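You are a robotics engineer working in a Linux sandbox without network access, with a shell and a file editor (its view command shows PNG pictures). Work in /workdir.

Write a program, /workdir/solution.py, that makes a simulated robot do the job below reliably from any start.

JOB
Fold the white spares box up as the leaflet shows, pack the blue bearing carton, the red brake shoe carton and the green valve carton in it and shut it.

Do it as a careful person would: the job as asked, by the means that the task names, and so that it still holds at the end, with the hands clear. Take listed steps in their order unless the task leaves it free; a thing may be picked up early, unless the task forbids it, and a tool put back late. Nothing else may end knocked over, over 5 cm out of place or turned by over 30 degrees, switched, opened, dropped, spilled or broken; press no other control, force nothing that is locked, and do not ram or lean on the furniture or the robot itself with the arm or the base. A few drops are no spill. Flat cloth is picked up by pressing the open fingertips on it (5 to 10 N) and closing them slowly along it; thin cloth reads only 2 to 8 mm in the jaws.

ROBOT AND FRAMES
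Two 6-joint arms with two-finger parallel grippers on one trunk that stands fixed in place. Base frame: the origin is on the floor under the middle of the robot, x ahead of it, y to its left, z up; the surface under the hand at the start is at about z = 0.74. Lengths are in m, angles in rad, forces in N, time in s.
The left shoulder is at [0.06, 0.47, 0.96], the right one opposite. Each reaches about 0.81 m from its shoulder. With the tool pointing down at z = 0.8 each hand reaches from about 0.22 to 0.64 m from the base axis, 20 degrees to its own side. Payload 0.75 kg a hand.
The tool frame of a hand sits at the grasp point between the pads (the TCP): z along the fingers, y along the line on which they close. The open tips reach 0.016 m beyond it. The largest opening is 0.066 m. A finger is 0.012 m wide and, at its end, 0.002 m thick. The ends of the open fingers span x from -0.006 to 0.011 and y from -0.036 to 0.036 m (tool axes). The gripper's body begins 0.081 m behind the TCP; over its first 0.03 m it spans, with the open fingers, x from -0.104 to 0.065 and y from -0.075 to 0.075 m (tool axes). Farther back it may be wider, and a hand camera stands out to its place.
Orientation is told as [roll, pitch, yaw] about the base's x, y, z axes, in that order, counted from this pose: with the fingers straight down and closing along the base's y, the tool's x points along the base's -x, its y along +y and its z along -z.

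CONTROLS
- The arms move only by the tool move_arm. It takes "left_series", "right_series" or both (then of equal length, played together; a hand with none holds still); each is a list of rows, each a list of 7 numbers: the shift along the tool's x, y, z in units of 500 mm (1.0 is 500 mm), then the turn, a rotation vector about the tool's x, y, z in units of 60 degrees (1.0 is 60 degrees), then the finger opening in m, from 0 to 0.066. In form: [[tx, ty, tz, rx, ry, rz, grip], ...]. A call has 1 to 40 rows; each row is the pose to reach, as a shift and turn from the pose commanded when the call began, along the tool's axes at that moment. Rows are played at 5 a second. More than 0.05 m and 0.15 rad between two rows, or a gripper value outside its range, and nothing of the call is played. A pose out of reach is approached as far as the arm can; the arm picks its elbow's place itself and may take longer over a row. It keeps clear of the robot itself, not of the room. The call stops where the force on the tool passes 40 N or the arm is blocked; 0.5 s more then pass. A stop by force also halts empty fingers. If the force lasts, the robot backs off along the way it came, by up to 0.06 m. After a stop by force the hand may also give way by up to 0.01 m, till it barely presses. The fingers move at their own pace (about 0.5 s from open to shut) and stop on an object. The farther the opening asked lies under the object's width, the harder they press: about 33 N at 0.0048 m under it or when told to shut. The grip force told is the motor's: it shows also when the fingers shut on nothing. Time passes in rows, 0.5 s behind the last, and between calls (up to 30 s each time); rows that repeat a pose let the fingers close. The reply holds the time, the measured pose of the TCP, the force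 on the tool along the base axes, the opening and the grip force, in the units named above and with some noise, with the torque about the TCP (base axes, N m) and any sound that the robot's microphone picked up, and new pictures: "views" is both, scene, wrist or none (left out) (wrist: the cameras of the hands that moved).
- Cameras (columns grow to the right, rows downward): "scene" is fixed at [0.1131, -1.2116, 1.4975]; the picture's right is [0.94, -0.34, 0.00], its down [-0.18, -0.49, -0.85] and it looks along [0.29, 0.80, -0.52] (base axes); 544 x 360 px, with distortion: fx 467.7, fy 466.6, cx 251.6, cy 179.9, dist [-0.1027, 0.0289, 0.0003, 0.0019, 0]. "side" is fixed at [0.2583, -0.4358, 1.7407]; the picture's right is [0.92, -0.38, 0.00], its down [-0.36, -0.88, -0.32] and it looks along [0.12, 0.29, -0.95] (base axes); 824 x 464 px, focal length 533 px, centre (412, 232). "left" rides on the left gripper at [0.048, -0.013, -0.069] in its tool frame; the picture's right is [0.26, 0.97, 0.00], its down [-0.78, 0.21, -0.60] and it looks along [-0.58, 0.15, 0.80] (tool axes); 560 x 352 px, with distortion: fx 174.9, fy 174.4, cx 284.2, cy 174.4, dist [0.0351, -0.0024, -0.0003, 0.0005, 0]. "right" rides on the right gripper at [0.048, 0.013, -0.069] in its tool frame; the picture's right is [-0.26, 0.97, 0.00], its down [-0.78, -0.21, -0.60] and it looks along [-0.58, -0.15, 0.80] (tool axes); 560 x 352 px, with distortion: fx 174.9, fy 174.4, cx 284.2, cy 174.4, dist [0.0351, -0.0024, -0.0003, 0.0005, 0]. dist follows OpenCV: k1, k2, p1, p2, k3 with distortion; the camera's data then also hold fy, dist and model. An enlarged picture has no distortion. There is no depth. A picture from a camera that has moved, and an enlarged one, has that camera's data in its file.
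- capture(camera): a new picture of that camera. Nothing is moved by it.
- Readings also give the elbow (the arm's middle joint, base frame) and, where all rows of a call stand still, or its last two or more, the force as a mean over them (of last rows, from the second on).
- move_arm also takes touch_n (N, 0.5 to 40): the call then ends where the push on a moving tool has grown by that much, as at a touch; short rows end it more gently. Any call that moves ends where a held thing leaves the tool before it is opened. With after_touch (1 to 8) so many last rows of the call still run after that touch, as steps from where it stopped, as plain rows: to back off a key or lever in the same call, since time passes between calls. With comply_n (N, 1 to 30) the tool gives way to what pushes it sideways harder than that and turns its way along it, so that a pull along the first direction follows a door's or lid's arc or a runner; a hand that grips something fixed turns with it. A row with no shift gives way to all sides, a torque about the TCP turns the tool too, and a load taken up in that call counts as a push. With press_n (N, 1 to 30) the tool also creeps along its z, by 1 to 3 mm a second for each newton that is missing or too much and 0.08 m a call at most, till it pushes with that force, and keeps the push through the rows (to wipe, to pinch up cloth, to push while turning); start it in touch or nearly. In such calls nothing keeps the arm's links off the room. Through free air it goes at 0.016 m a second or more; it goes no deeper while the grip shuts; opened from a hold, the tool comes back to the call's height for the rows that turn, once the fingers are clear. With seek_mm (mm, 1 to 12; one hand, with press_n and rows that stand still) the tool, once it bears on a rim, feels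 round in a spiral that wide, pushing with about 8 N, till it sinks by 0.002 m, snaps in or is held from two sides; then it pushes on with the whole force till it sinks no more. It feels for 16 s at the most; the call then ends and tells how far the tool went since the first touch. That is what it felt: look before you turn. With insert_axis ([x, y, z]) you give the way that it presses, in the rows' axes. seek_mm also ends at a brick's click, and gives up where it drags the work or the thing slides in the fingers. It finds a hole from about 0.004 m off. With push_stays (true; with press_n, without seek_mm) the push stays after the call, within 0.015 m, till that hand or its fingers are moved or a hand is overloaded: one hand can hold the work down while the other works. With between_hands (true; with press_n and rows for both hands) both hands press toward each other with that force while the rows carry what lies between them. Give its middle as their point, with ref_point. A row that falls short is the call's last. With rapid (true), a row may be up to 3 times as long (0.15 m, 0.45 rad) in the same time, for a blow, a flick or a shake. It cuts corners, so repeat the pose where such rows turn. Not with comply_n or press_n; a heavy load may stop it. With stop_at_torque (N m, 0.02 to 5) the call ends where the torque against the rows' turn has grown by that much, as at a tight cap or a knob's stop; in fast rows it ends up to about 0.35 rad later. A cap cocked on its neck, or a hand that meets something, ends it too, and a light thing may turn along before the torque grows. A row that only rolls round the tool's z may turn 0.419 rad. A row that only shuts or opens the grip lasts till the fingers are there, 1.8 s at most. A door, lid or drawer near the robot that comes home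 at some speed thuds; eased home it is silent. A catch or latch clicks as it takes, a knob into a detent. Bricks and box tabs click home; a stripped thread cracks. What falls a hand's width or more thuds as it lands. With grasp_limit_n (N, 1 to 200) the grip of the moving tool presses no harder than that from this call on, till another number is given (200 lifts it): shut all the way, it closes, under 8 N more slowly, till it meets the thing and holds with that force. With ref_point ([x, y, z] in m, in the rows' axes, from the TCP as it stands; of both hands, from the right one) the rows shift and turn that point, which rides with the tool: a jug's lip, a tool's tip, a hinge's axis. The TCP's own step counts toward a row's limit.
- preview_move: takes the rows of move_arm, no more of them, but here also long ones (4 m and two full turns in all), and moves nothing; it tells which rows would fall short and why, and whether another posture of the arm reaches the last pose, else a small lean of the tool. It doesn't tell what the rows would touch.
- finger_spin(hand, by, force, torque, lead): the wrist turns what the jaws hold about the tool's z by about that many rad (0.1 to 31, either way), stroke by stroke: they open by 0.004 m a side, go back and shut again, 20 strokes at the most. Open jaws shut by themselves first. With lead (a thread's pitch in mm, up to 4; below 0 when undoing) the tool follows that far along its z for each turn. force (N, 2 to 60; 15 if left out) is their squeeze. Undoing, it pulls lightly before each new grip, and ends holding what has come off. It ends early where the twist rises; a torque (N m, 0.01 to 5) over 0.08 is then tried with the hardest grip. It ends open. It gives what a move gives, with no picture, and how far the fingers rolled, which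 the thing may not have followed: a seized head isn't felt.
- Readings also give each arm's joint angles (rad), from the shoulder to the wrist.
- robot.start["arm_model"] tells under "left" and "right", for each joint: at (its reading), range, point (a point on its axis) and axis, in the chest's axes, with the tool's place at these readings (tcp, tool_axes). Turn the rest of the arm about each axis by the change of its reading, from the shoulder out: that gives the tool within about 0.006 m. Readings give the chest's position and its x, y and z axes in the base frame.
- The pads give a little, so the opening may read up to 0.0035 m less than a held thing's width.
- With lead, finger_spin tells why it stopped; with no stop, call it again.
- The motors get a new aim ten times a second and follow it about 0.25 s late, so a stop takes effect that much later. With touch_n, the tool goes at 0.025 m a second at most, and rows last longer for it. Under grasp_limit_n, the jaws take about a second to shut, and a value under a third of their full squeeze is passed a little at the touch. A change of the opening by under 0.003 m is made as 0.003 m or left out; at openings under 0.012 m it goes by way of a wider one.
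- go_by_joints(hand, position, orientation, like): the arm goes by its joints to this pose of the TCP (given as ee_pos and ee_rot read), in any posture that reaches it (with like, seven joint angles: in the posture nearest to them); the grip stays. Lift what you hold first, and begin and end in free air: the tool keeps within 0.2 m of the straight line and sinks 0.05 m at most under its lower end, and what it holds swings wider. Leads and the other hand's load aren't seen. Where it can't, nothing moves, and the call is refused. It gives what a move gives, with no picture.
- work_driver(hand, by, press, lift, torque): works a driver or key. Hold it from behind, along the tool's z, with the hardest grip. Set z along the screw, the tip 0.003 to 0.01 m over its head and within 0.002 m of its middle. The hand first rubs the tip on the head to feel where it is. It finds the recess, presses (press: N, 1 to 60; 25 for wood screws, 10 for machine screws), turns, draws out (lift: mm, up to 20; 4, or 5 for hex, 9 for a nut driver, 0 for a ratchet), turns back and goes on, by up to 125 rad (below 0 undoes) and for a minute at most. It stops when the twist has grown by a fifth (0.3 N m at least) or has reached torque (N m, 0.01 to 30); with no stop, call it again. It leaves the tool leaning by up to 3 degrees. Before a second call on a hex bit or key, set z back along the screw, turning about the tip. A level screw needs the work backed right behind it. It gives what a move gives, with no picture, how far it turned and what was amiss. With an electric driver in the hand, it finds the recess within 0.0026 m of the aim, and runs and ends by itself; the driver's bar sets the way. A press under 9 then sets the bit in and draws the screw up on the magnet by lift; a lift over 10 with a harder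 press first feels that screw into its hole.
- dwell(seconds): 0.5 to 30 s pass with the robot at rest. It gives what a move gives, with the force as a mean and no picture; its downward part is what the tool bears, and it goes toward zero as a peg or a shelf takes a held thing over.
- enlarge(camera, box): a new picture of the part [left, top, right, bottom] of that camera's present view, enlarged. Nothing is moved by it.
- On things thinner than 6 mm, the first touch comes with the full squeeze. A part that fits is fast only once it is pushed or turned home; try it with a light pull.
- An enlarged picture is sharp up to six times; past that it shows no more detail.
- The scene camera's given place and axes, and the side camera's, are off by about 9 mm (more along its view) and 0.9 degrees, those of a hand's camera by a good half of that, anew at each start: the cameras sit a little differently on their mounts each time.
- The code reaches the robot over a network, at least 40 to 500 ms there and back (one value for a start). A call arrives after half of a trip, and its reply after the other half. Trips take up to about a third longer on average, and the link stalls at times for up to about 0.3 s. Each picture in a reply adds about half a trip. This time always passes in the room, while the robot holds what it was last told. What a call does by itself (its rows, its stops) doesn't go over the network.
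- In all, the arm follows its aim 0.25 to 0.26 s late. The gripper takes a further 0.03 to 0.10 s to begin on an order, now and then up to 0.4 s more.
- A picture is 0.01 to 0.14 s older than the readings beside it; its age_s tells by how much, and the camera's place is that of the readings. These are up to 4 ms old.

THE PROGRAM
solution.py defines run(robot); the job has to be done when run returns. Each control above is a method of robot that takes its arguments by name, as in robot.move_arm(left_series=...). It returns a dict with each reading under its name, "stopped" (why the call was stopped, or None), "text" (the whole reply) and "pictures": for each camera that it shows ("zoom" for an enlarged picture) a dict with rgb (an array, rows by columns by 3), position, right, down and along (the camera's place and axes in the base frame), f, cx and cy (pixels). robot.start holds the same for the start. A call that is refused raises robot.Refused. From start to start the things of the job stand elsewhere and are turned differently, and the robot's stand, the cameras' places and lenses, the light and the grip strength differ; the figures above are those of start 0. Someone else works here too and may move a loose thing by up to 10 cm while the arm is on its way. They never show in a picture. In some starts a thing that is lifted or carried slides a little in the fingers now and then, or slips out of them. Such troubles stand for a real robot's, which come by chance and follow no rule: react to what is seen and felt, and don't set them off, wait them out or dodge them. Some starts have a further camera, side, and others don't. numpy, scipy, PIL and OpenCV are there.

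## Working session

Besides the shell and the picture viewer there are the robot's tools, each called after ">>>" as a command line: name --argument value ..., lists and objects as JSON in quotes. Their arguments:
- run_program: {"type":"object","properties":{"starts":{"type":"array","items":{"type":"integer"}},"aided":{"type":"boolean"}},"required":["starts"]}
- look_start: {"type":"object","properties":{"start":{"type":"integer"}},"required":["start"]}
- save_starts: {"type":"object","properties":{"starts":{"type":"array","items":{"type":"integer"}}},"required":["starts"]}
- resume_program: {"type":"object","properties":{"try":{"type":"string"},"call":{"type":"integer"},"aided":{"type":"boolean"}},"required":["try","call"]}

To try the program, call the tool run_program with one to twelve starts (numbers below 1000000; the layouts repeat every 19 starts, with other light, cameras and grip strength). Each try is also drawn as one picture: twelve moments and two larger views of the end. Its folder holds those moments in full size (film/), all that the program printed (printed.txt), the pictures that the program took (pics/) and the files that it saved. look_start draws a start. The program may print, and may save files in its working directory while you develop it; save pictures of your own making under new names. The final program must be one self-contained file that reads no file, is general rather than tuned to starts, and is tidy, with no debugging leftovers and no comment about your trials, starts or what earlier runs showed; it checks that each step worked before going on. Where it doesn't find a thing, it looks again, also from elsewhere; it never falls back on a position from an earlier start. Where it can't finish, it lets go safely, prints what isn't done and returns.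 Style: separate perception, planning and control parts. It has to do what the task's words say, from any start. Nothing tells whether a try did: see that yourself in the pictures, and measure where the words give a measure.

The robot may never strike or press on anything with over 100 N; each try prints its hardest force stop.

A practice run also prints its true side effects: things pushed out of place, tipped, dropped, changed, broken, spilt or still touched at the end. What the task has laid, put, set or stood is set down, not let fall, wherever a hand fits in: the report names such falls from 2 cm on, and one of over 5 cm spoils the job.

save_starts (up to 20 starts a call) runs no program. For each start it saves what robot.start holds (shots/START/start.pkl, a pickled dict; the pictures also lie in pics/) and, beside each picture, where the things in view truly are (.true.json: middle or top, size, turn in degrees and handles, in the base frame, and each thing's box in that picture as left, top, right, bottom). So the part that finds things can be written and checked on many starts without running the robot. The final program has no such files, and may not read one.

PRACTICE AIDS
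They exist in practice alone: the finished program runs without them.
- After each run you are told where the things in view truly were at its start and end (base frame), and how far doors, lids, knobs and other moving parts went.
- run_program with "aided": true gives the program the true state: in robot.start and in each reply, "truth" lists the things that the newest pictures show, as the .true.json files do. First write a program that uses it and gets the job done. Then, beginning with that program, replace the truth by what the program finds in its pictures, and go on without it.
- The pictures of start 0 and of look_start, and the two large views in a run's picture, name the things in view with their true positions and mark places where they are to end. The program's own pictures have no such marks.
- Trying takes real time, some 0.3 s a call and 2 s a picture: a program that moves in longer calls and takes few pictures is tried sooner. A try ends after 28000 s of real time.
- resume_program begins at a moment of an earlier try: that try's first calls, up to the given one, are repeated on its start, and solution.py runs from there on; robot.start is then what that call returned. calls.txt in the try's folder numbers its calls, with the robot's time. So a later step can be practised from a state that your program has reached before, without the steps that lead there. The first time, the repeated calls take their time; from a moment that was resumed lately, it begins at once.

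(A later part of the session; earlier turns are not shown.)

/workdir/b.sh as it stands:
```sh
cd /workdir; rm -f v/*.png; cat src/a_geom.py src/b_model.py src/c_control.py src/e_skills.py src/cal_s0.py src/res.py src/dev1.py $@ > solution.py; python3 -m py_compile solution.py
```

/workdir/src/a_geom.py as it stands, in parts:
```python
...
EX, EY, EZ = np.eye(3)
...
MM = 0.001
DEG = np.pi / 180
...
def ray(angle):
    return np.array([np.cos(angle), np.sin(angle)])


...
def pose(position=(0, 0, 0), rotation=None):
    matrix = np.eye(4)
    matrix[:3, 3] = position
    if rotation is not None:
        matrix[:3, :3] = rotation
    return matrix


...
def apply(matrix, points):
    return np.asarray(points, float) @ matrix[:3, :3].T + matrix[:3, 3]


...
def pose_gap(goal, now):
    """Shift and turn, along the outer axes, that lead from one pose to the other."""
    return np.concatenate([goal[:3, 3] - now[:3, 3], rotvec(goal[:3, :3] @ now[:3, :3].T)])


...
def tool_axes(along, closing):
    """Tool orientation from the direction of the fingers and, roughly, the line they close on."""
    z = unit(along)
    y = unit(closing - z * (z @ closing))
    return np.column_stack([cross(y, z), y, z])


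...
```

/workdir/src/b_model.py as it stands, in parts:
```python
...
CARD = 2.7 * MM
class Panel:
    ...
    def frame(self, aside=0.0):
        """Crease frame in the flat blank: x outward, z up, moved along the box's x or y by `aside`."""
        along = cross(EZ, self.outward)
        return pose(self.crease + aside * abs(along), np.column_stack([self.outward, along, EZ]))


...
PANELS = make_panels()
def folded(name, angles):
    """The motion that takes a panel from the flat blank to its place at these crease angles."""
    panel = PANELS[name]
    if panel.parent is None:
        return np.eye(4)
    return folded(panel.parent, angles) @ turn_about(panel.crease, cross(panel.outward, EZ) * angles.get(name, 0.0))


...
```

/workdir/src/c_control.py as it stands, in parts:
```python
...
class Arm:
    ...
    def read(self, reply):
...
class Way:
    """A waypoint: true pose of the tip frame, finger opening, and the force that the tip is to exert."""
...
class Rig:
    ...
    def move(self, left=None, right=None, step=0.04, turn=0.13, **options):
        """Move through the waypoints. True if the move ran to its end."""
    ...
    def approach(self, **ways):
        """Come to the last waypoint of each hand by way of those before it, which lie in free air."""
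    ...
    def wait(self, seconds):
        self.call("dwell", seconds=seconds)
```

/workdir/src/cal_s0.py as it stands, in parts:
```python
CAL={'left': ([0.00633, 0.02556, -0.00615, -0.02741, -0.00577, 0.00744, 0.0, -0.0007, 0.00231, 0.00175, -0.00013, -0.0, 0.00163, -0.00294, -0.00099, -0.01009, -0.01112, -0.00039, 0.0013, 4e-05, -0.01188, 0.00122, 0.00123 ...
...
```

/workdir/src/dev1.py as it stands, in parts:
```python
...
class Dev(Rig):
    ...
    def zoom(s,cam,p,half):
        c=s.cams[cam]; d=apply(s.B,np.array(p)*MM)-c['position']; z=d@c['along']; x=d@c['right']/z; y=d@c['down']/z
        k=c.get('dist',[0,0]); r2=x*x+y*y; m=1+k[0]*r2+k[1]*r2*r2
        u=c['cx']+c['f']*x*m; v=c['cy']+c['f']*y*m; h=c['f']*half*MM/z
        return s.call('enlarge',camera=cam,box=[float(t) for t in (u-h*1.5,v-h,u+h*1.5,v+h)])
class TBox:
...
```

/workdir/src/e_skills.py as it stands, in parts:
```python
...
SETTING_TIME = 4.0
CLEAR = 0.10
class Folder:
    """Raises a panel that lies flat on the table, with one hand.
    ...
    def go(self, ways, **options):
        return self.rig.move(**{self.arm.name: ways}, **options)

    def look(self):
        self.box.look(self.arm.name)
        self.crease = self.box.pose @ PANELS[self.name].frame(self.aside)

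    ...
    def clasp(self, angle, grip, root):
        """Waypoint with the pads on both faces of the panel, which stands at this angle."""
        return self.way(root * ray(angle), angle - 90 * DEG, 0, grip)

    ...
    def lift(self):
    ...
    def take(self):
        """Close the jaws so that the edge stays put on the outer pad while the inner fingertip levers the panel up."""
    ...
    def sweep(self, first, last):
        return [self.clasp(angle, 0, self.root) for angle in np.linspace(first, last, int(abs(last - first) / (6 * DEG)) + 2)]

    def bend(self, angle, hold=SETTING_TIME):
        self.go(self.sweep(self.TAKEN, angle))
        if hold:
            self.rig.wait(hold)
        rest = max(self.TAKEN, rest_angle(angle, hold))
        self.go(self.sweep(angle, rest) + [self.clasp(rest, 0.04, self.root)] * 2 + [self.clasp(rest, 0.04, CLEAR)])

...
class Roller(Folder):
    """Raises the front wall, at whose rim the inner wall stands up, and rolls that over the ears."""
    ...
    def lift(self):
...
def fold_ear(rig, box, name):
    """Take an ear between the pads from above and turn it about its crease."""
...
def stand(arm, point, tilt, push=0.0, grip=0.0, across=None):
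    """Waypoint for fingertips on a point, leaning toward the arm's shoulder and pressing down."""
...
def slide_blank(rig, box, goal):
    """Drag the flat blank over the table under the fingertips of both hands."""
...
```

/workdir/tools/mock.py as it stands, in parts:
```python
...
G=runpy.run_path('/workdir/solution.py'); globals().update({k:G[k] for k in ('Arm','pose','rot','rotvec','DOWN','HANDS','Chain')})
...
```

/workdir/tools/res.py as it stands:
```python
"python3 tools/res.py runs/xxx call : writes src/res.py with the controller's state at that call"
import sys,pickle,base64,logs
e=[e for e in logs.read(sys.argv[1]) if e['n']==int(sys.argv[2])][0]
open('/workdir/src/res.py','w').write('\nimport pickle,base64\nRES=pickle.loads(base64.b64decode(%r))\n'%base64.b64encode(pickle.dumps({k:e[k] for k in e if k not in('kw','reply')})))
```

```bash
cd /workdir && cat src/e_skills.py src/dev1.py src/res.py && cat exp/e12.py exp/e13.py
```

```text
# ======================================================================================
# Skills
# ======================================================================================

SETTING_TIME = 4.0
CLEAR = 0.10


class Folder:
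    """Raises a panel that lies flat on the table, with one hand.

    One fingertip pins the card just inside the crease while the other bites the panel's edge, and the hand
    tips over. Once the edge stays high enough the panel is taken between the pads and bent past upright.
    Points are (outward, up) from the crease.
    """

    PIN = np.array([0.0, 0.0, -17.0])
    BITE_N = 12
    LEVEL = -2.4 * DEG
    TIPPED = 44 * DEG
    RAISED = 19 * DEG
    TAKEN = 80 * DEG
    ROOT = 15 * MM
    AWAY = (-0.01, 0.04)

    def __init__(self, rig, box, name, aside=0.0, hand="right"):
        self.rig, self.arm, self.box = rig, rig.arms[hand], box
        self.name, self.aside, self.length = name, aside, PANELS[name].length
        self.inset = min(8 * MM, (OPEN - self.length) / 2)
        self.wide = self.length + 2 * self.inset
        self.crease = box.pose @ PANELS[name].frame(aside)

    def go(self, ways, **options):
        return self.rig.move(**{self.arm.name: ways}, **options)

    def look(self):
        self.box.look(self.arm.name)
        self.crease = self.box.pose @ PANELS[self.name].frame(self.aside)

    def way(self, inner, tilt, span, grip=None, push=(0, 0, 0)):
        """Waypoint with the inner fingertip at this point and the outer one `span` from it."""
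        closing = np.array([np.cos(tilt), 0, np.sin(tilt)])
        middle = apply(self.crease, np.array([inner[0], 0, inner[1]]) + closing * span / 2)
        axes = self.crease[:3, :3]
        tip = pose(middle, self.arm.grasp_axes(axes @ cross(EY, closing), axes @ closing))
        return Way(tip, span if grip is None else grip, push)

    def clasp(self, angle, grip, root):
        """Waypoint with the pads on both faces of the panel, which stands at this angle."""
        return self.way(root * ray(angle), angle - 90 * DEG, 0, grip)

    def hover(self, height=0.05):
        return self.way((-self.inset, height), self.LEVEL, self.wide)

    def reach(self):
        """How far outward of the crease the edge stands."""
        return self.length * np.cos(self.box.angles[self.name])

    def bite(self, least=0.0, hold=0.0):
        def pin(tilt):
            return np.array([0, CARD / 2]) - self.inset * ray(tilt if self.inset < 0 else 0)

        span = self.inset + self.reach()
        self.go([self.hover(0.02), self.hover(3 * MM), self.way(pin(0), self.LEVEL, self.wide, None, self.PIN)], step=0.008)
        self.go([self.way(pin(0), self.LEVEL, span, max(least, span - 10 * MM), self.PIN)] * 3, grasp_limit_n=self.BITE_N)
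        span = self.arm.opening
        self.go([self.way(pin(tilt), tilt, span - max(self.inset, 0) * (1 - np.cos(tilt)), max(least, span - 12 * MM), self.PIN)
                 for tilt in np.linspace(0, self.TIPPED, 8)])
        if hold:
            self.rig.wait(hold)
        tilt = np.arcsin(self.arm.wanted[:3, 2] @ self.crease[:3, 0])
        self.go([self.way(pin(tilt) + [0, 3 * MM], tilt, self.arm.opening, self.arm.opening + 4 * MM)] +
                [self.way(pin(tilt) + [0, 5 * MM], tilt, span) for span in np.linspace(self.arm.opening, OPEN, 4)[1:]] +
                [self.way(pin(tilt) + self.AWAY, tilt, OPEN), self.hover()], grasp_limit_n=200)

    def lift(self):
        self.rig.approach(right=[self.hover(CLEAR), self.hover()])
        for _ in range(7):
            self.look()
            if self.box.angles[self.name] > self.RAISED:
                return
            self.bite()
        raise Trouble(f"the {self.name} does not come up")

    def take(self):
        """Close the jaws so that the edge stays put on the outer pad while the inner fingertip levers the panel up."""
        angle = min(self.box.angles[self.name], self.TAKEN)
        depth = min(self.length * np.sin(angle) - MM, self.length - self.ROOT)
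        along, closing = ray(self.TAKEN), ray(self.TAKEN - 90 * DEG)

        def way(span, grip, above=0.0):
            edge = self.length * ray(self.TAKEN - np.arctan2(span, depth))
            return self.way(edge + (above - depth) * along - span * closing, self.TAKEN - 90 * DEG, span, grip)

        span = depth * np.tan(self.TAKEN - angle)
        self.go([way(span, span + 14 * MM, depth + 5 * MM), way(span, span + 14 * MM)], step=0.01)
        self.go([way(span, span + CARD)] + [way(s, 0) for s in np.linspace(span, 0, 4)[1:]] + [way(0, 0)])
        self.root = self.length - depth
        self.go([way(0, 0)] * 2, grasp_limit_n=199)
        if self.arm.squeeze < 25:
            self.go([way(0, self.arm.opening + 3 * MM), way(0, 0), way(0, 0)])

    def sweep(self, first, last):
        return [self.clasp(angle, 0, self.root) for angle in np.linspace(first, last, int(abs(last - first) / (6 * DEG)) + 2)]

    def bend(self, angle, hold=SETTING_TIME):
        self.go(self.sweep(self.TAKEN, angle))
        if hold:
            self.rig.wait(hold)
        rest = max(self.TAKEN, rest_angle(angle, hold))
        self.go(self.sweep(angle, rest) + [self.clasp(rest, 0.04, self.root)] * 2 + [self.clasp(rest, 0.04, CLEAR)])

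    def carry(self, goal):
        """Take the box by this standing wall and slide it to the goal."""
        self.rig.approach(right=[self.clasp(self.TAKEN, 0.04, root) for root in (CLEAR, 0.075)])
        self.look()
        self.go([self.clasp(self.TAKEN, grip, self.ROOT) for grip in (0.04, 0, 0)], step=0.015)
        self.crease = goal @ PANELS[self.name].frame(self.aside)
        self.go([self.clasp(self.TAKEN, grip, self.ROOT) for grip in (0, 0, 0, 0.04, 0.04)] + [self.clasp(self.TAKEN, 0.04, CLEAR)],
                step=0.02)


class Roller(Folder):
    """Raises the front wall, at whose rim the inner wall stands up, and rolls that over the ears."""

    AWAY = (-0.045, 0.06)

    def __init__(self, rig, box):
        super().__init__(rig, box, "front")
        self.length += PANELS["top"].length + CARD / 2
        self.wide = OPEN
        self.inset = -7 * MM

    def hover(self, height=0.095):
        return super().hover(height)

    def lift(self):
        self.rig.approach(right=[self.hover(0.11), self.hover()])
        for _ in range(4):
            self.look()
            angle = self.box.angles["front"]
            if angle > 50 * DEG:
                return
            lean = angle + self.box.angles["top"] + self.box.angles["inner"]
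            rim = self.reach() + PANELS["inner"].length * max(np.cos(lean), 0)
            self.inset = min(4 * MM, OPEN - rim)
            self.go([self.way((rim + 8 * MM - OPEN, height), self.LEVEL, OPEN) for height in (0.095, 0.03)])
            self.bite(39 * MM, SETTING_TIME)


class Locker(Folder):
    def straddle(self, front, top, inner, tilt, slack=0.0, above=0.0):
        """Waypoint with one fingertip on the inner wall and the other pad on the front wall's rim, at these slopes."""
        front, top, inner, tilt = np.array([front, top, inner, tilt]) * DEG
        rim = PANELS["front"].length * ray(front)
        hinge = rim + PANELS["top"].length * ray(top)
        spot = hinge + 36 * MM * ray(inner) + (CARD / 2 + above) * ray(inner - 90 * DEG)
        return self.way(spot, tilt, max((rim - spot) @ ray(tilt), (hinge - spot) @ ray(tilt)) + CARD / 2 + slack)

    def shove(self, front, slack=0.0, span=OPEN):
        """Waypoint with the outer finger on the rim and the other beyond the inner wall."""
        tilt = -30 * DEG
        below = 0.046 * ray(front) + (CARD / 2 + slack) * ray(front - 90 * DEG)
        return self.way(below - span * ray(tilt), tilt, span, push=self.strain(front))

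    def strain(self, front):
        """The force that holds the front wall at this angle."""
        return self.crease[:3, :3] @ [-np.sin(front), 0, np.cos(front)] * 7 * (front - self.box.angles["front"])

    def lock(self):
        """Straddle the rim like a clothes peg and press the two walls together."""
        front = self.box.angles["front"]
        self.rig.approach(left=[self.way((0.01, height), -30 * DEG, OPEN) for height in (0.15, 0.12)])
        self.look()
        self.go([self.shove(front, 0.01)], step=0.015)
        self.go([self.shove(a) for a in np.linspace(front, 90 * DEG, 7)])
        self.rig.zoom('scene',[0,75,30],75)
        last = (90, 97, 168, -30, 0)
        for shape in ((90, 100, 185, -24, 0), (90, 105, 205, -16, 0), (90, 115, 225, -10, 0),
                      (90, 135, 245, -5, 0), (90, 160, 260, -3, 0)):
            ways = [self.straddle(*s) for s in np.linspace(last, shape, 4)]
            self.go([Way(way.tip, way.grip, self.strain(90 * DEG)) for way in ways], step=0.008)
            last = shape
            if shape[2] in (205, 245): self.rig.zoom('scene',[0,75,30],75)
        self.go([Way(self.arm.wanted, 0)] * 3)
        self.rig.zoom('scene',[0,75,30],75)
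        self.go([Way(self.arm.wanted, 0, -10 * EZ)] * 3)


def fold_ear(rig, box, name):
    """Take an ear between the pads from above and turn it about its crease."""
    ear = PANELS[name]
    side = PANELS[ear.parent]

    def way(angle, grip, height=12 * MM):
        tip = side.crease + side.outward * height + ear.outward * (abs(ear.crease[1]) + 42 * MM)
        axes = tool_axes(-side.outward, -EZ * ear.outward[1])
        return Way(box.pose @ folded(name, {ear.parent: 85 * DEG, name: angle * DEG}) @ pose(tip, axes), grip)

    rig.approach(right=[way(80, 0.04, CLEAR), way(0, 0.04, CLEAR), way(0, 0.04, 0.07)])
    box.look("right")
    rig.move(right=[way(0, 0.04), way(0, 0), way(0, 0)] + [way(angle, 0) for angle in range(0, 141, 7)], step=0.015)
    rig.wait(SETTING_TIME)
    rig.move(right=[way(angle, 0) for angle in range(140, 83, -7)] + [way(84, 0.03)] * 2 + [way(84, 0.03, CLEAR)])


def stand(arm, point, tilt, push=0.0, grip=0.0, across=None):
    """Waypoint for fingertips on a point, leaning toward the arm's shoulder and pressing down."""
    outward = unit((point - arm.chain.points[0]) * [1, 1, 0])
    if across is not None:
        outward = unit(outward - across * (outward @ across))
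    axes = arm.grasp_axes(outward * np.sin(tilt) - EZ * np.cos(tilt), cross(EZ, outward))
    return Way(pose(point + EZ * 4.5 * MM * np.sin(tilt), axes), grip, -EZ * push)


def slide_blank(rig, box, goal):
    """Drag the flat blank over the table under the fingertips of both hands."""
    spots = {"left": ((0, 0.166), 35 * DEG), "right": ((0, -0.110), 10 * DEG)}

    def ways(frame, *stations):
        return {hand: [stand(rig.arms[hand], apply(frame, [*spot, height]), tilt, push) for height, push in stations]
                for hand, (spot, tilt) in spots.items()}

    rig.approach(**ways(box, (0.15, 0), (0.025, 0), (CARD, 0)))
    rig.move(**ways(box, (0, 10)))
    first, last = ways(box, (0, 10)), ways(goal, (0, 10))
    for hand in HANDS:
        travel = (last[hand][0].tip - first[hand][0].tip)[:3, 3]
        for way in first[hand] + last[hand]:
            way.push += 3.0 * travel / max(np.linalg.norm(travel), 5 * MM)
    rig.move(**{hand: first[hand] + last[hand] for hand in HANDS}, step=0.025)
    rig.move(**ways(goal, (0, 0), (0.03, 0)))

import pickle,builtins
np.set_printoptions(suppress=True,linewidth=200)
def print(*a,**k):
    with open('out.txt','a') as f: builtins.print(*a,**k,file=f)
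LOG=[]
NAMES={'right back ear':'near back ear','right side':'near side','back wall':'back','right lid wing':'near wing','right front ear':'near front ear','lid':'lid','front wall':'front','left back ear':'far back ear','left side':'far side','left lid wing':'far wing','left front ear':'far front ear','inner wall':'inner','wall top':'top','lid flap':'flap'}
short=lambda n: ''.join(w[0] for w in n.split()) if ' ' in n else n
class Dev(Rig):
    def __init__(s,robot,cal=None):
        if 'arm_model' not in robot.start: robot.start['arm_model']=RES.get('AM',AM)
        Rig.__init__(s,robot); s.n=0; s.ang={}; s.B=np.eye(4); s.shown={}; s.things={}; s.cams=CAMS
        for h in cal or {}: s.arms[h].chain.errors=np.array(cal[h][0]); s.arms[h].chain.tip=np.array(cal[h][1])
        if robot.start['time']>0:
            s.n=RES['n']; s.ang=RES.get('ang',{}); s.B=RES.get('B',s.B)
            for h,a in s.arms.items(): e=RES['arms'][h]; a.aim=e['aim']; a.wanted_q=e['wq']; a.sense=e['sense']; a.push=e['push']; a.grip=e['grip']; a.trims=e.get('trims',3)
        s.truth(robot.start)
    def truth(s,r):
        T=r.get('truth') or []; A=[];W=[];b=None
        for t in T:
            s.things[t['name']]=t
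            if t['name']=='white spares box': b=t; A.append(0); W.append(complex(*t['centre'][:2]))
            elif t['name'][17:] in NAMES: s.ang[NAMES[t['name'][17:]]]=t['now']*DEG
        PV={'back wall':-81.5j,'front wall':81.5j,'right side':-101.5,'left side':101.5}
        for t in T:
            if t['name'][17:] in PV: A.append(PV[t['name'][17:]]*MM); W.append(complex(*t['pivot'][:2]))
        if b:
            A=np.array(A);W=np.array(W); y0=(b['yaw']-180)*DEG
            yaw=wrap(y0+np.clip(wrap(np.angle(((W-W.mean())*np.conj(A-A.mean())).sum())-y0),-.5*DEG,.5*DEG)*(len(A)>2)); c=W.mean()-A.mean()*np.exp(1j*yaw)
            s.B=pose([c.real,c.imag,0.74],rot(EZ*yaw)); s.bs='box %.3f %.3f %.1f'%(c.real,c.imag,yaw/DEG)+(' tilt %s'%b['tilt'] if b['tilt'] else '')
    def call(s,name,**kw):
        r=Rig.call(s,name,**kw); s.n+=1; s.truth(r); o=[]
        for h,a in s.arms.items():
            if h+'_series' in kw:
                Bi=inverse(s.B); f=lambda v:'(%s)'%' '.join('%.0f'%x for x in v)
                o+=[h[0]+f((Bi@a.tip)[:3,3]*1000),'e'+f(Bi[:3,:3]@(a.tip-a.wanted)[:3,3]*1000),'g%.1f/%.0f'%(a.opening*1000,a.squeeze)]
        if getattr(s,'bs',0)!=s.shown.get('box'): o.append(s.bs); s.shown['box']=s.bs
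        for k,v in s.ang.items():
            if abs(v-s.shown.get(k,0))>0.9*DEG: o.append('%s %.0f'%(short(k),v/DEG)); s.shown[k]=v
        if r.get('stopped'): o.append('STOP '+r['stopped'][11:90])
        o+=[k+str(r[k]) for k in r if 'out of reach' in k]+[l for l in r.get('text','').split('\n') if 'sound' in l or 'heard' in l or 'click' in l]
        if o: print(s.n,'t%.0f'%s.reply['time'],*o)
        LOG.append(dict(n=s.n,name=name,kw=kw,ang=dict(s.ang),B=s.B,AM=s.robot.start['arm_model'],arms={h:dict(aim=a.aim,wq=a.wanted_q,q=a.q,sense=a.sense,push=a.push,grip=a.grip,trims=a.trims) for h,a in s.arms.items()},reply={k:v for k,v in r.items() if k!='pictures'}))
        with open('log.pkl','ab') as f: pickle.dump(LOG[-1],f)
        return r
    def zoom(s,cam,p,half):
        c=s.cams[cam]; d=apply(s.B,np.array(p)*MM)-c['position']; z=d@c['along']; x=d@c['right']/z; y=d@c['down']/z
        k=c.get('dist',[0,0]); r2=x*x+y*y; m=1+k[0]*r2+k[1]*r2*r2
        u=c['cx']+c['f']*x*m; v=c['cy']+c['f']*y*m; h=c['f']*half*MM/z
        return s.call('enlarge',camera=cam,box=[float(t) for t in (u-h*1.5,v-h,u+h*1.5,v+h)])
class TBox:
    def __init__(s,b): s.b=b; s.sync()
    def sync(s): s.pose=s.b.B.copy(); s.angles={n:s.b.ang.get(n,0.0) for n in PANELS}
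    def look(s,hand): s.b.call('capture',camera=hand); s.sync()

import pickle,base64
RES=pickle.loads(base64.b64decode(b'gASVEA0AAAAAAAB9lCiMAW6US4CMBG5hbWWUjAdjYXB0dXJllIwDYW5nlH2UKIwNbmVhciBiYWNrIGVhcpRHP/ZlZINpIDiMCW5lYXIgc2lkZZRHP/WAoPtLZSmMBGJhY2uURwAAAAAAAAAAjAluZWFyIHdpbmeURz9smHEDt2H1jA5uZWFyIGZyb250IGVhcpRHP/a7LdZ0Rl+MA2xpZJRHAAAAAAAAAACMBWZyb250lEc/7IokyzWGRIwFaW5uZXKURz/zqM2yjhNZjAN0b3CURz+3rj2XE90fjAxmYXIgYmFjayBlYXKURz/2D5swXfoSjA1mYXIgZnJvbnQgZWFylEc/9lcYSudEh4wIZmFyIHdpbmeURz98mHEDt2H1jAhmYXIgc2lkZZRHP/VkCIpHrcaMBGZsYXCURwAAAAAAAAAAdYwBQpSMFm51bXB5Ll9jb3JlLm11bHRpYXJyYXmUjAxfcmVjb25zdHJ1Y3SUk5SMBW51bXB5lIwHbmRhcnJheZSTlEsAhZRDAWKUh5RSlChLAUsESwSGlGgYjAVkdHlwZZSTlIwCZjiUiYiHlFKUKEsDjAE8lE5OTkr/////Sv////9LAHSUYolDgPRqAK/X+u8/BCgw0Usqoj8AAAAAAAAAAJhuEoPAytk/BCgw0Usqor/0agCv1/rvPwAAAAAAAAAAjSjtDb4w0b8AAAAAAAAAAAAAAAAAAAAAAAAAAAAA8D+uR+F6FK7nPwAAAAAAAAAAAAAAAAAAAAAAAAAAAAAAAAAAAAAAAPA/lHSUYowCQU2UfZQojARsZWZ0lH2UKIwCYXSUXZQoRz/suU2UB4lhRz/PE2pAD7qIRwAAAAAAAAAARz/2vJ7sv7FbRz9T/Q0GeMAFRz/37SiM5wOwRz/slvqC6H0sZYwFcmFuZ2WUXZQoXZQoR8AIb0SRKYiQR0AIb0SRKYiQZV2UKEe//QrQPZqVQkc/84w0waisXGVdlChHAAAAAAAAAABHAAAAAAAAAABlXZQoRz+h37k4m1IAR0AI2oBJZntfZV2UKEfACG9EkSmIkEdACG9EkSmIkGVdlChHv/1SVGCqZMNHQAGXxvvSc9ZlXZQoR8AIb0SRKYiQR0AIb0SRKYiQZWWMBXBvaW50lF2UKF2UKEc/rrhR64UeuEc/3hR64UeuFEe/qJN0vGp++mVdlChHP664UeuFHrhHP94UeuFHrhRHAAAAAAAAAABlXZQoRz+uuFHrhR64Rz/eFHrhR64URwAAAAAAAAAAZV2UKEc/wgxJul41P0c/15Pdl/Yra0c/0bi6xxDLKWVdlChHP9D5CWu5jH5HP8s5wOvt+kRHP9CH/LkjopxlXZQoRz/U8nuy/sVtRz/BRGc4HX2/Rz/P3ztkWhysZV2UKEc/1N0vGp++d0c/wW8AaNuLrEc/wnhsImgJ1WVljARheGlzlF2UKF2UKEcAAAAAAAAAAEcAAAAAAAAAAEe/8AAAAAAAAGVdlChHP+kEgW8AaNxHP+PztkWhysFHAAAAAAAAAABlXZQoRwAAAAAAAAAARwAAAAAAAAAARwAAAAAAAAAAZV2UKEc/6QSBbwBo3Ec/4/O2RaHKwUcAAAAAAAAAAGVdlChHv+Pdl/YrauhHP+jopx3mmtRHP7fIS13MY/FlXZQoRz/pBIFvAGjcRz/j9If8uSOjR79TqSowVTJhZV2UKEc/iF8G9pRGdEe/ip++dsi0OUc/7/5ckdFOPGVljAZzbGlkZXOUXZQoiYmJiYmJiWWMA3RjcJRdlChHP9TMzMzMzM1HP8GZmZmZmZpHP6k92X9itq5ljAl0b29sX2F4ZXOUXZQoXZQoR7/v/y5I6KceRz9qNuLrHEMtRz+Gu5jH4oJBZV2UKEc/awiaAnUlRkc/7/8uSOinHkc/imtQsPJ7s2VdlChHv4a7mMfigkFHP4qfvnbItDlHv+//Lkjopx5lZXWMBXJpZ2h0lH2UKGgtXZQoRz/nKUmlZX+3Rz/HgIhQm/nGRwAAAAAAAAAARz/30UO/cnE3Rz9j/Q0GeMAFRz/3w7T2FnIyRz/nATqSowVTZWgvXZQoXZQoR8AIb0SRKYiQR0AIb0SRKYiQZV2UKEe//QrQPZqVQkc/84w0waisXGVdlChHAAAAAAAAAABHAAAAAAAAAABlXZQoRz+h37k4m1IAR0AI2oBJZntfZV2UKEfACG9EkSmIkEdACG9EkSmIkGVdlChHv/1SVGCqZMNHQAGXxvvSc9ZlXZQoR8AIb0SRKYiQR0AIb0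SRKYiQZWVoOF2UKF2UKEc/rrhR64UeuEe/3hR64UeuFEe/qJN0vGp++mVdlChHP664UeuFHrhHv94UeuFHrhRHAAAAAAAAAABlXZQoRz+uuFHrhR64R7/eFHrhR64URwAAAAAAAAAAZV2UKEc/wowVTJhfB0e/2UYKpkwvg0c/0i6xxDLKWGVdlChHP9LQ5WBBiTdHv9DYRNATqSpHP9DiGWUr08NlXZQoRz/XlyR0U47zR7/JQSBbwBo3Rz/QPJ7sv7FbZV2UKEc/136Q/5ckdEe/yV6eGwiaAkc/wxJul41P32VlaEFdlChdlChHAAAAAAAAAABHAAAAAAAAAABHP/AAAAAAAABlXZQoR7/lML4N7SiNRz/n+kP+XJHRRwAAAAAAAAAAZV2UKEcAAAAAAAAAAEcAAAAAAAAAAEcAAAAAAAAAAGVdlChHv+Uwvg3tKI1HP+f6Q/5ckdFHAAAAAAAAAABlXZQoRz/n2yLQ5WBCRz/lFOO801qGR7+57sv7FbV0ZV2UKEe/5S8an752yUc/5/vnbItDlkc/ZHrhR64Ue2VdlChHv4vaURnOB19Hv4HRTjvNNahHv+//Lkjopx5lZWhKXZQoiYmJiYmJiWVoTF2UKEc/12rn1WbPQke/yXjU/fO2Rkc/q6XjU/fO2WVoTl2UKF2UKEe/7/8uSOinHke/bk92X9itrEc/ijbi6xxDLWVdlChHv2/y5I6Kcd5HP/AAAAAAAABHv4HRTjvNNahlXZQoR7+KNuLrHEMtR7+B0U47zTWoR7/v/y5I6KceZWV1dYwEYXJtc5R9lCiMBGxlZnSUfZQojANhaW2UaBdoGksAhZRoHIeUUpQoSwFLBEsEhpRoIYwCZjiUiYiHlFKUKEsDaCVOTk5K/////0r/////SwB0lGKJQ4C/pQWe1dfpv0SebHnxXuE/JZo/R7x/zT/pWqjqVmvcP6Y3uDV5g+A/vGEPOmLe6j/9lUT3BK7Fv0zM/otkZcw/UgbKjcdE0r802xEI6EiSvwloqHPNqe6/Wctalfle8D8AAAAAAAAAAAAAAAAAAAAAAAAAAAAAAAAAAAAAAADwP5R0lGKMAndxlGgXaBpLAIWUaByHlFKUKEsBSwaFlGh/iUMwWMD14tEj4j+oMjfwqazEP4gGUpFcw/g/lLWsNzn9mT9Bs43m463yP+ZJyk+NA4S/lHSUYowBcZRoF2gaSwCFlGgch5RSlChLAUsGhZRoJIlDMLZljBKrBuI/qh7SUQYEwj+wR2dRcuH4P8AZvGvzb54/6AcQsgOU8j8PtnKgPWKQv5R0lGKMBXNlbnNllGgXaBpLAIWUaByHlFKUKEsBSwaFlGh/iUMwAAAAAAAA8L8AAAAAAADwvwAAAAAAAPC/AAAAAAAA8L8AAAAAAADwPwAAAAAAAPC/lHSUYowEcHVzaJRoF2gaSwCFlGgch5RSlChLAUsDhZRof4lDGAAAAAAAAAAAAAAAAAAAAAAAAAAAAAAAAJR0lGKMBGdyaXCURwAAAAAAAAAAjAV0cmltc5RLBHWMBXJpZ2h0lH2UKGh4aBdoGksAhZRoHIeUUpQoSwFLBEsEhpRoJIlDgOHIUZC79u+/9zudowKgpT82cRdzVl+WvzrVy5HAIdo/yZGMQwxdpT9A7vYiovbvP24Rmk2/5Jc/QnRyCKzCwr+giil3I1uXP2gpNvjZ7pY/qbnDTND777+AchNDbFbrPwAAAAAAAAAAAAAAAAAAAAAAAAAAAAAAAAAAAAAAAPA/lHSUYmiDaBdoGksAhZRoHIeUUpQoSwFLBoWUaH+JQzAgKHgqw3LnP2PaPpJUJuE/Xm42L3vd9z/r704trJOkP5x2ExpCzfE/PqSv0wo56D+UdJRiaIpoF2gaSwCFlGgch5RSlChLAUsGhZRoJIlDMKyqbSTgh+c/TL01elUP4T8A4uRMdvP3PzSBf2ZCGqc/8zSSKQKs8T+80gSOJjHoP5R0lGJokWgXaBpLAIWUaByHlFKUKEsBSwaFlGh/iUMwAAAAAAAA8D8AAAAAAADwPwAAAAAAAPC/AAAAAAAA8L8AAAAAAADwPwAAAAAAAPA/lHSUYmiYaBdoGksAhZRoHIeUUpQoSwFLA4WUaCSJQxgAAAAAAAAAAAAAAAAAAAAAAAAAAAAAAACUdJRiaJ9HP7DlYEGJN0xooEsIdXV1Lg=='))
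def run(robot):
    b=Dev(robot,CAL); GOAL=pose([0.41,-0.235,0.74])
    for k in range(3):
        B=b.B; b.B=GOAL; slide_blank(b,B,GOAL)
        g=pose_gap(GOAL,b.B)
        if np.linalg.norm(g[:3])<0.008 and abs(g[5])<3*DEG: break
    b.move(left=[stand(b.arms['left'],apply(b.B,[0,0.3,0.15]),35*DEG)])
    box=TBox(b)
    for name in ('near side','far side'):
        f=Folder(b,box,name,-0.03); f.lift(); f.take(); f.bend(138*DEG)
    L=b.arms['left']
    for side,X in (('far',-0.03),('near',0.06)):
        box.look('right'); B=box.pose
        w=lambda h,p: stand(L,apply(B,[X,0.166,h]),36*DEG,p,0.055)
        b.approach(left=[w(0.03,0),w(CARD,0)]); b.move(left=[w(0,15)])
        for end in ('front','back')[::1 if side=='far' else -1]: fold_ear(b,box,f'{side} {end} ear')
        b.move(left=[w(0,0),w(0.03,0)])
    b.move(left=[stand(L,apply(B,[0,0.45,0.25]),15*DEG)])
    f=Roller(b,box); f.lift(); f.take(); f.curl()
    b.zoom('scene',[0,60,20],100)
    f.raise_front()
    b.zoom('scene',[0,60,20],100)
    f.turn_down()
    b.zoom('scene',[0,60,20],100)
    f.lock()
    b.zoom('scene',[0,60,20],100)
def run(robot):
    b=Dev(robot,CAL); box=TBox(b); R=b.arms['right']
    Folder(b,box,'near side',-0.01).carry(pose([0.40,-0.09,0.74]))
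    box.look('right'); B=box.pose
    w=lambda h,p: Way(pose(apply(B,[0,-0.115,h]),tool_axes([0,0.35,-1],-EX)),0.06,-EZ*p)
    b.approach(right=[w(0.1,0),w(0.03,0),w(CARD,0)]); b.move(right=[w(CARD,22)])
    f=Locker(b,box,'front',0,'left')
    f.lock()
    b.call('capture',camera='left')
    f.go([Way(f.arm.wanted,0.04)]*2+[f.clasp(85*DEG,0.04,0.1)])
    b.zoom('scene',[0,75,30],75)
```

```bash
cd /workdir && cat tools/mock.py tools/res.py tools/txt.py tools/env.py tools/logs.py; cat runs/034_start0/out.txt; ls start0/pics; cat src/cal_s0.py | cut -c1-300
```

```text
"""kinematic dry run: python3 tools/mock.py [start | runs/xxx call]"""
import sys,pickle,json,glob,os,numpy as np,runpy
G=runpy.run_path('/workdir/solution.py'); globals().update({k:G[k] for k in ('Arm','pose','rot','rotvec','DOWN','HANDS','Chain')})
from scipy.spatial.transform import Rotation as Rot
G['Arm'].trim=lambda s:0
if 'TBox' in G:
    _bite=G['Folder'].bite
    def bite(s,*a): _bite(s,*a); s.rig.ang[s.name]=s.rig.ang.get(s.name,0)*.7+0.45
    G['Folder'].bite=bite
    _carry=G['Folder'].carry
    def carry(s,g): _carry(s,g); s.rig.B=g
    G['Folder'].carry=carry
class Mock:
    class Refused(Exception): pass
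    def __init__(s,a):
        if a[0].startswith('runs'):
            d=a[0]; n=int(a[1]); k=d.split('start')[-1].split('_')[0].strip('/')
            st=pickle.load(open('/workdir/shots/%s/start.pkl'%k,'rb'))
            import logs; st.update([e for e in logs.read('/workdir/'+d) if e['n']==n][0]['reply'])
        else:
            st=pickle.load(open('/workdir/shots/%s/start.pkl'%a[0],'rb')); st['truth']=json.load(open('/workdir/shots/%s/pics/000_side.true.json'%a[0]))['things']
        s.start=st; s.now=dict(st,truth=[]); s.arms={h:Arm(h,st) for h in HANDS}
        for h,a in s.arms.items():
            a.chain.tip=np.zeros(3)
            if st['time']>0: a.aim=G['RES']['arms'][h]['aim']
    def move_arm(s,**kw):
        for h in HANDS:
            if h+'_series' not in kw: continue
            a=s.arms[h]; o=a.aim
            for r in kw[h+'_series']:
                a.aim=o@pose(np.array(r[:3])*.5,rot(np.array(r[3:6])*np.pi/3)); a.q,m=a.chain.solve(a.aim,a.q)
                if m>0.003 or abs(a.q[4])<0.2: print('mock: miss',h,round(m,4),a.q.round(2),round(s.now['time']))
            s.now[h+'_ee_pos']=a.aim[:3,3].tolist(); s.now[h+'_ee_rot']=Rot.from_matrix(a.aim[:3,:3]@DOWN).as_euler('xyz').tolist()
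            s.now[h+'_joint angles']=np.insert(a.q,2,0).tolist(); s.now[h+'_opening']=r[6]+(0.006 if kw.get('grasp_limit_n',99)<50 else 0); s.now[h+'_grasp_force']=10; n=len(kw[h+'_series'])
        s.now['time']+=n*.2+.9; s.now['stopped']=None
        return dict(s.now)
    def __getattr__(s,n): return lambda **k: dict(s.now)
os.makedirs('/tmp/mock',exist_ok=True); m=Mock(sys.argv[1:] or ['0']); os.chdir('/tmp/mock'); open('out.txt','w')
try: G['run'](m); print('mock ok',m.now['time']-m.start['time'])
except Exception:
    import traceback,atexit; atexit.register(lambda:(sys.stdout.flush(),os._exit(1))); print(''.join(open('out.txt').readlines()[-3:])); print('\n'.join(l for l in traceback.format_exc().split('\n')[3:] if '^^' not in l))
"python3 tools/res.py runs/xxx call : writes src/res.py with the controller's state at that call"
import sys,pickle,base64,logs
e=[e for e in logs.read(sys.argv[1]) if e['n']==int(sys.argv[2])][0]
open('/workdir/src/res.py','w').write('\nimport pickle,base64\nRES=pickle.loads(base64.b64decode(%r))\n'%base64.b64encode(pickle.dumps({k:e[k] for k in e if k not in('kw','reply')})))
import sys,glob,logs,numpy as np
d=sorted(glob.glob('/workdir/runs/%s*'%sys.argv[1]))[-1]
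for e in logs.read(d):
    if str(e['n']) in sys.argv[2:]:
        r=e['reply']; print(e['n'],r['time'],{k:v for k,v in e['kw'].items() if 'series' not in k},[ (h,len(e['kw'][h+'_series']),r[h+'_wrist_force'],r[h+'_torque']) for h in('left','right') if h+'_series' in e['kw']],[l for l in r['text'].split('\n') if not l.startswith(('left_','right_','chest','time','truth'))])
import runpy,pickle,numpy as np
G=runpy.run_path('/workdir/solution.py'); globals().update({k:v for k,v in G.items() if not k.startswith('__') and k!='print'})
def start(s): return pickle.load(open(f'/workdir/shots/{s}/start.pkl','rb'))
import pickle
def read(d):
    L=[]
    with open(d+'/log.pkl','rb') as f:
        while f.peek(1): L.append(pickle.load(f))
    return L
129 t345 r(-118 -10 99) e(1 -0 -1) g39.8/0 box 0.403 -0.269 -2.0 nbe 80 ns 77 nfe 81 front 51 inner 70 top 5 fbe 79 ffe 80 fs 77
130 t347 r(-115 -11 74) e(-1 -1 -1) g39.8/0
132 t351 r(-103 -11 16) e(-0 -0 -0) g1.7/33 box 0.402 -0.268 -2.0 ns 80
133 t355 r(-119 -12 99) e(1 0 -1) g39.8/0 box 0.401 -0.090 -0.8
135 t358 r(2 -116 31) e(2 -1 1) g59.9/0 box 0.401 -0.090 -0.9
136 t360 r(-0 -115 3) e(-0 -0 0) g59.9/0 box 0.401 -0.090 -0.8
137 t362 r(0 -115 2) e(0 0 -1) g59.6/0 box 0.401 -0.089 -0.8
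138 t364 l(-1 120 131) e(-1 -0 -4) g65.5/0 box 0.401 -0.089 -0.7
139 t366 l(-2 118 103) e(-2 -1 -2) g65.5/0
141 t368 l(-2 91 45) e(-2 0 -2) g65.5/0 box 0.401 -0.089 -0.8
142 t371 l(-1 51 66) e(-1 -3 2) g66.1/2 box 0.401 -0.089 -0.8 tilt 1 ns 78 nfe 92 front 91 ffe 94
144 t373 l(-2 59 57) e(-1 -3 5) g37.8/1 box 0.402 -0.090 -1.1 ns 76 nfe 121 front 96 inner 69 top 7 ffe 112 fs 74
145 t375 l(-2 58 57) e(0 -6 15) g35.8/7 box 0.403 -0.091 -1.1 nfe 122 inner 70 top 8 ffe 114 fs 75
146 t375 nfe 121
147 t377 l(-2 57 57) e(2 -11 23) g34.4/30 box 0.404 -0.092 -1.7 nfe 123 inner 74 top 7 ffe 116 fs 76
148 t379 l(-0 58 57) e(4 -15 31) g43.4/0 nfe 120 top 9 STOP row 4 (left hand): the force on the tool passed its limit at 40 N (the readings
149 t379 nfe 118 inner 78 top 7 ffe 118
150 t383 l(1 66 58) e(7 -17 37) g16.5/10 box 0.406 -0.098 -1.7 nfe 125 inner 76 top 9 ffe 122 fs 77
151 t384 l(1 71 62) e(8 -17 40) g10.6/0 box 0.406 -0.103 -1.6 nfe 97 front 91 inner 75 ffe 99 STOP row 2 (left hand): the force on the tool passed its limit at 40 N (the readings
152 t384 nfe 93 front 89 top 7 ffe 94
153 t386 l(2 70 62) e(0 -1 1) g0.0/27 ns 77 nfe 88 front 84 inner 82 ffe 88
155 t389 l(-7 105 98) e(-2 1 -3) g40.0/0 box 0.405 -0.104 -1.4 ns 78 nfe 81 front 55 inner 74 top 5 ffe 80
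000_left.json
000_left.png
000_right.json
000_right.png
000_scene.json
000_scene.png
000_side.json
000_side.png
CAL={'left': ([0.00633, 0.02556, -0.00615, -0.02741, -0.00577, 0.00744, 0.0, -0.0007, 0.00231, 0.00175, -0.00013, -0.0, 0.00163, -0.00294, -0.00099, -0.01009, -0.01112, -0.00039, 0.0013, 4e-05, -0.01188, 0.00122, 0.00123, -0.0005], [0.00283, 0.00011, 0.01625]), 'right': ([0.02054, -0.0127, 0.00645, 
CAMS={'scene': {'position': [0.1131, -1.2116, 1.4975], 'right': [0.9414, -0.3374, 0.0], 'down': [-0.1759, -0.4908, -0.8533], 'along': [0.2879, 0.8033, -0.5214], 'f': 467.7, 'cx': 251.6, 'cy': 179.9, 'fy': 466.6, 'dist': [-0.1027, 0.0289, 0.0003, 0.0019, 0.0], 'model': 'radial', 'age_s': 0.101}, 'sid
AM={'left': {'at': [0.89762, 0.24278, 0.0, 1.42105, 0.00122, 1.4954, 0.89343], 'range': [[-3.05433, 3.05433], [-1.81514, 1.22173], [0.0, 0.0], [0.03491, 3.10669], [-3.05433, 3.05433], [-1.8326, 2.19911], [-3.05433, 3.05433]], 'point': [[0.06, 0.47, -0.048], [0.06, 0.47, 0.0], [0.06, 0.47, 0.0], [0.1
```

View /workdir/start0/pics/000_side.png

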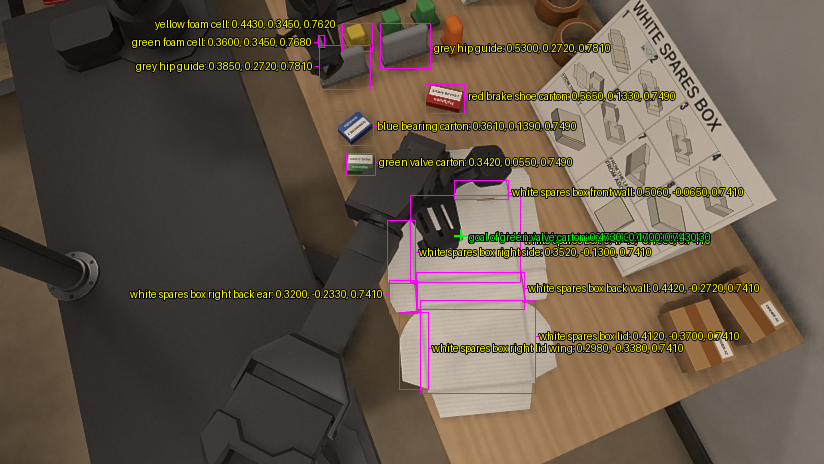

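```bash
cd /workdir && python3 - <<'E'
s=open('src/e_skills.py').read()
s=s.replace('''    def carry(self, goal):''','''    def lean(self, angle, tilt, force):
        """Waypoint with the outer fingertip pressing the panel down and the other finger out of its way."""
        span = CARD + 1.4 * (self.length - self.root) * np.sin(max(angle - 90 * DEG - tilt, 0))
        outer = self.root * ray(angle) + CARD / 2 * ray(angle - 90 * DEG)
        return self.way(outer - span * ray(tilt), tilt, span, push=-EZ * force)

    def flatten(self, angle, moment, hold=SETTING_TIME):
        """Bend the panel farther than the hand can lean: from half way on, one fingertip presses it down."""
        start = 135 * DEG
        force = lambda a: moment / (self.root * abs(np.cos(a)))
        ways = self.sweep(self.TAKEN, start)
        for part, way in zip(np.linspace(0, 1, 5), ways[-5:]):
            way.push = -EZ * part * force(start)
        ways += [self.lean(a, t, force(a)) for a, t in np.linspace((start, start - 90 * DEG), (angle, 0), 8)[1:]]
        self.go(ways, views='scene')
        if hold:
            self.rig.wait(hold)
        self.go([self.way(self.root * ray(a) + (0.004 - 0.045, 0), 0, 0.045, push=-EZ * f)
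                 for a, f in np.linspace((angle - 15 * DEG, force(angle) / 3), (90 * DEG, 0), 4)] +
                [self.way((-0.035, CLEAR), 0, 0.045)])

    def carry(self, goal):''')
s=s.replace('''        self.rig.approach(right=[self.clasp(self.TAKEN, 0.04, root) for root in (CLEAR, 0.075)])
        self.look()
        self.go([self.clasp(self.TAKEN, grip, self.ROOT) for grip in (0.04, 0, 0)], step=0.015)
        self.crease = goal @ PANELS[self.name].frame(self.aside)
        self.go([self.clasp(self.TAKEN, grip, self.ROOT) for grip in (0, 0, 0, 0.04, 0.04)] + [self.clasp(self.TAKEN, 0.04, CLEAR)],
                step=0.02)''','''        up = 90 * DEG
        self.rig.approach(right=[self.clasp(up, 0.04, root) for root in (CLEAR, 0.075)])
        self.look()
        self.go([self.clasp(up, grip, self.ROOT) for grip in (0.04, 0, 0)], step=0.015)
        self.crease = goal @ PANELS[self.name].frame(self.aside)
        self.go([self.clasp(up, grip, self.ROOT) for grip in (0, 0, 0, 0.04, 0.04)] + [self.clasp(up, 0.04, CLEAR)],
                step=0.02)''')
a=s.index('    def way(angle, grip, height=12 * MM):'); b=s.index('def stand(')
s=s[:a]+'''    def way(angle, grip, height=12 * MM, lean=87 * DEG):
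        tip = side.crease + side.outward * height + ear.outward * (abs(ear.crease[1]) + 42 * MM)
        axes = tool_axes(-side.outward, -EZ * ear.outward[1])
        return Way(box.pose @ folded(name, {ear.parent: lean, name: angle * DEG}) @ pose(tip, axes), grip)

    rig.approach(right=[way(80, 0.04, CLEAR), way(0, 0.04, CLEAR), way(0, 0.04, 0.07)])
    box.look("right")
    lean = box.angles[ear.parent]
    rig.move(right=[way(0, 0.04, 0.06, lean)] + [way(0, grip, lean=lean) for grip in (0.04, 0, 0)] +
             [way(angle, 0) for angle in range(0, 141, 7)], step=0.015)
    rig.wait(SETTING_TIME)
    rig.move(right=[way(angle, 0) for angle in range(140, 83, -7)] + [way(84, 0.03)] * 2 + [way(84, 0.03, CLEAR)])


'''+s[b:]
open('src/e_skills.py','w').write(s)
E
cat > exp/e14.py <<'E'
def run(robot):
    b=Dev(robot,CAL); GOAL=pose([0.41,-0.235,0.74])
    for k in range(3):
        B=b.B; b.B=GOAL; slide_blank(b,B,GOAL)
        g=pose_gap(GOAL,b.B)
        if np.linalg.norm(g[:3])<0.008 and abs(g[5])<3*DEG: break
    b.move(left=[stand(b.arms['left'],apply(b.B,[0,0.3,0.15]),35*DEG)])
    box=TBox(b)
    for name in ('near side','far side'):
        f=Folder(b,box,name,-0.03); f.lift(); f.take(); f.flatten(162*DEG,0.35)
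    L=b.arms['left']
    for side,X in (('far',-0.03),('near',0.06)):
        box.look('right'); B=box.pose
        w=lambda h,p: stand(L,apply(B,[X,0.166,h]),36*DEG,p,0.055)
        b.approach(left=[w(0.03,0),w(CARD,0)]); b.move(left=[w(0,15)])
        for end in ('front','back')[::1 if side=='far' else -1]: fold_ear(b,box,f'{side} {end} ear')
        b.move(left=[w(0,0),w(0.03,0)])
    b.move(left=[stand(L,apply(B,[0,0.45,0.25]),15*DEG)])
    f=Folder(b,box,'inner'); f.lift(); f.take(); f.bend(142*DEG); Roller(b,box).lift()
    b.zoom('scene',[0,60,20],100)
E
sh b.sh exp/e14.py && python3 tools/mock.py 0
```

```text
40 t79 l(-42 183 -31) e(-12 17 -34) g55.0/10
41 t85 r(106 122 99) e(-1 1 -2) g40.0/10
42 t86 r(102 120 64) e(-3 -0 -7) g40.0/10

  File "/workdir/solution.py", line 715, in run
    for end in ('front','back')[::1 if side=='far' else -1]: fold_ear(b,box,f'{side} {end} ear')
  File "/workdir/solution.py", line 608, in fold_ear
    rig.move(right=[way(0, 0.04, 0.06, lean)] + [way(0, grip, lean=lean) for grip in (0.04, 0, 0)] +
             [way(angle, 0) for angle in range(0, 141, 7)], step=0.015)
  File "/workdir/solution.py", line 355, in move
    plans = {hand: self.plan(hand, ways, step, turn) for hand, ways in zip(HANDS, (left, right)) if ways}
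  File "/workdir/solution.py", line 348, in plan
    raise Trouble(f"the {hand} hand cannot reach {way.tip[:3, 3].round(3)}")
<run_path>.Trouble: the right hand cannot reach [ 0.566 -0.115  0.767]
```

```bash
cd /workdir && python3 - <<'E'
s=open('tools/mock.py').read()
s=s.replace("    _carry=G['Folder'].carry","""    _fl=G['Folder'].flatten
    def fl(s,*a): _fl(s,*a); s.rig.ang[s.name]=1.66
    G['Folder'].flatten=fl
    _carry=G['Folder'].carry""")
open('tools/mock.py','w').write(s)
E
python3 tools/mock.py 0
```

```text
mock ok 227.40000000000012
```

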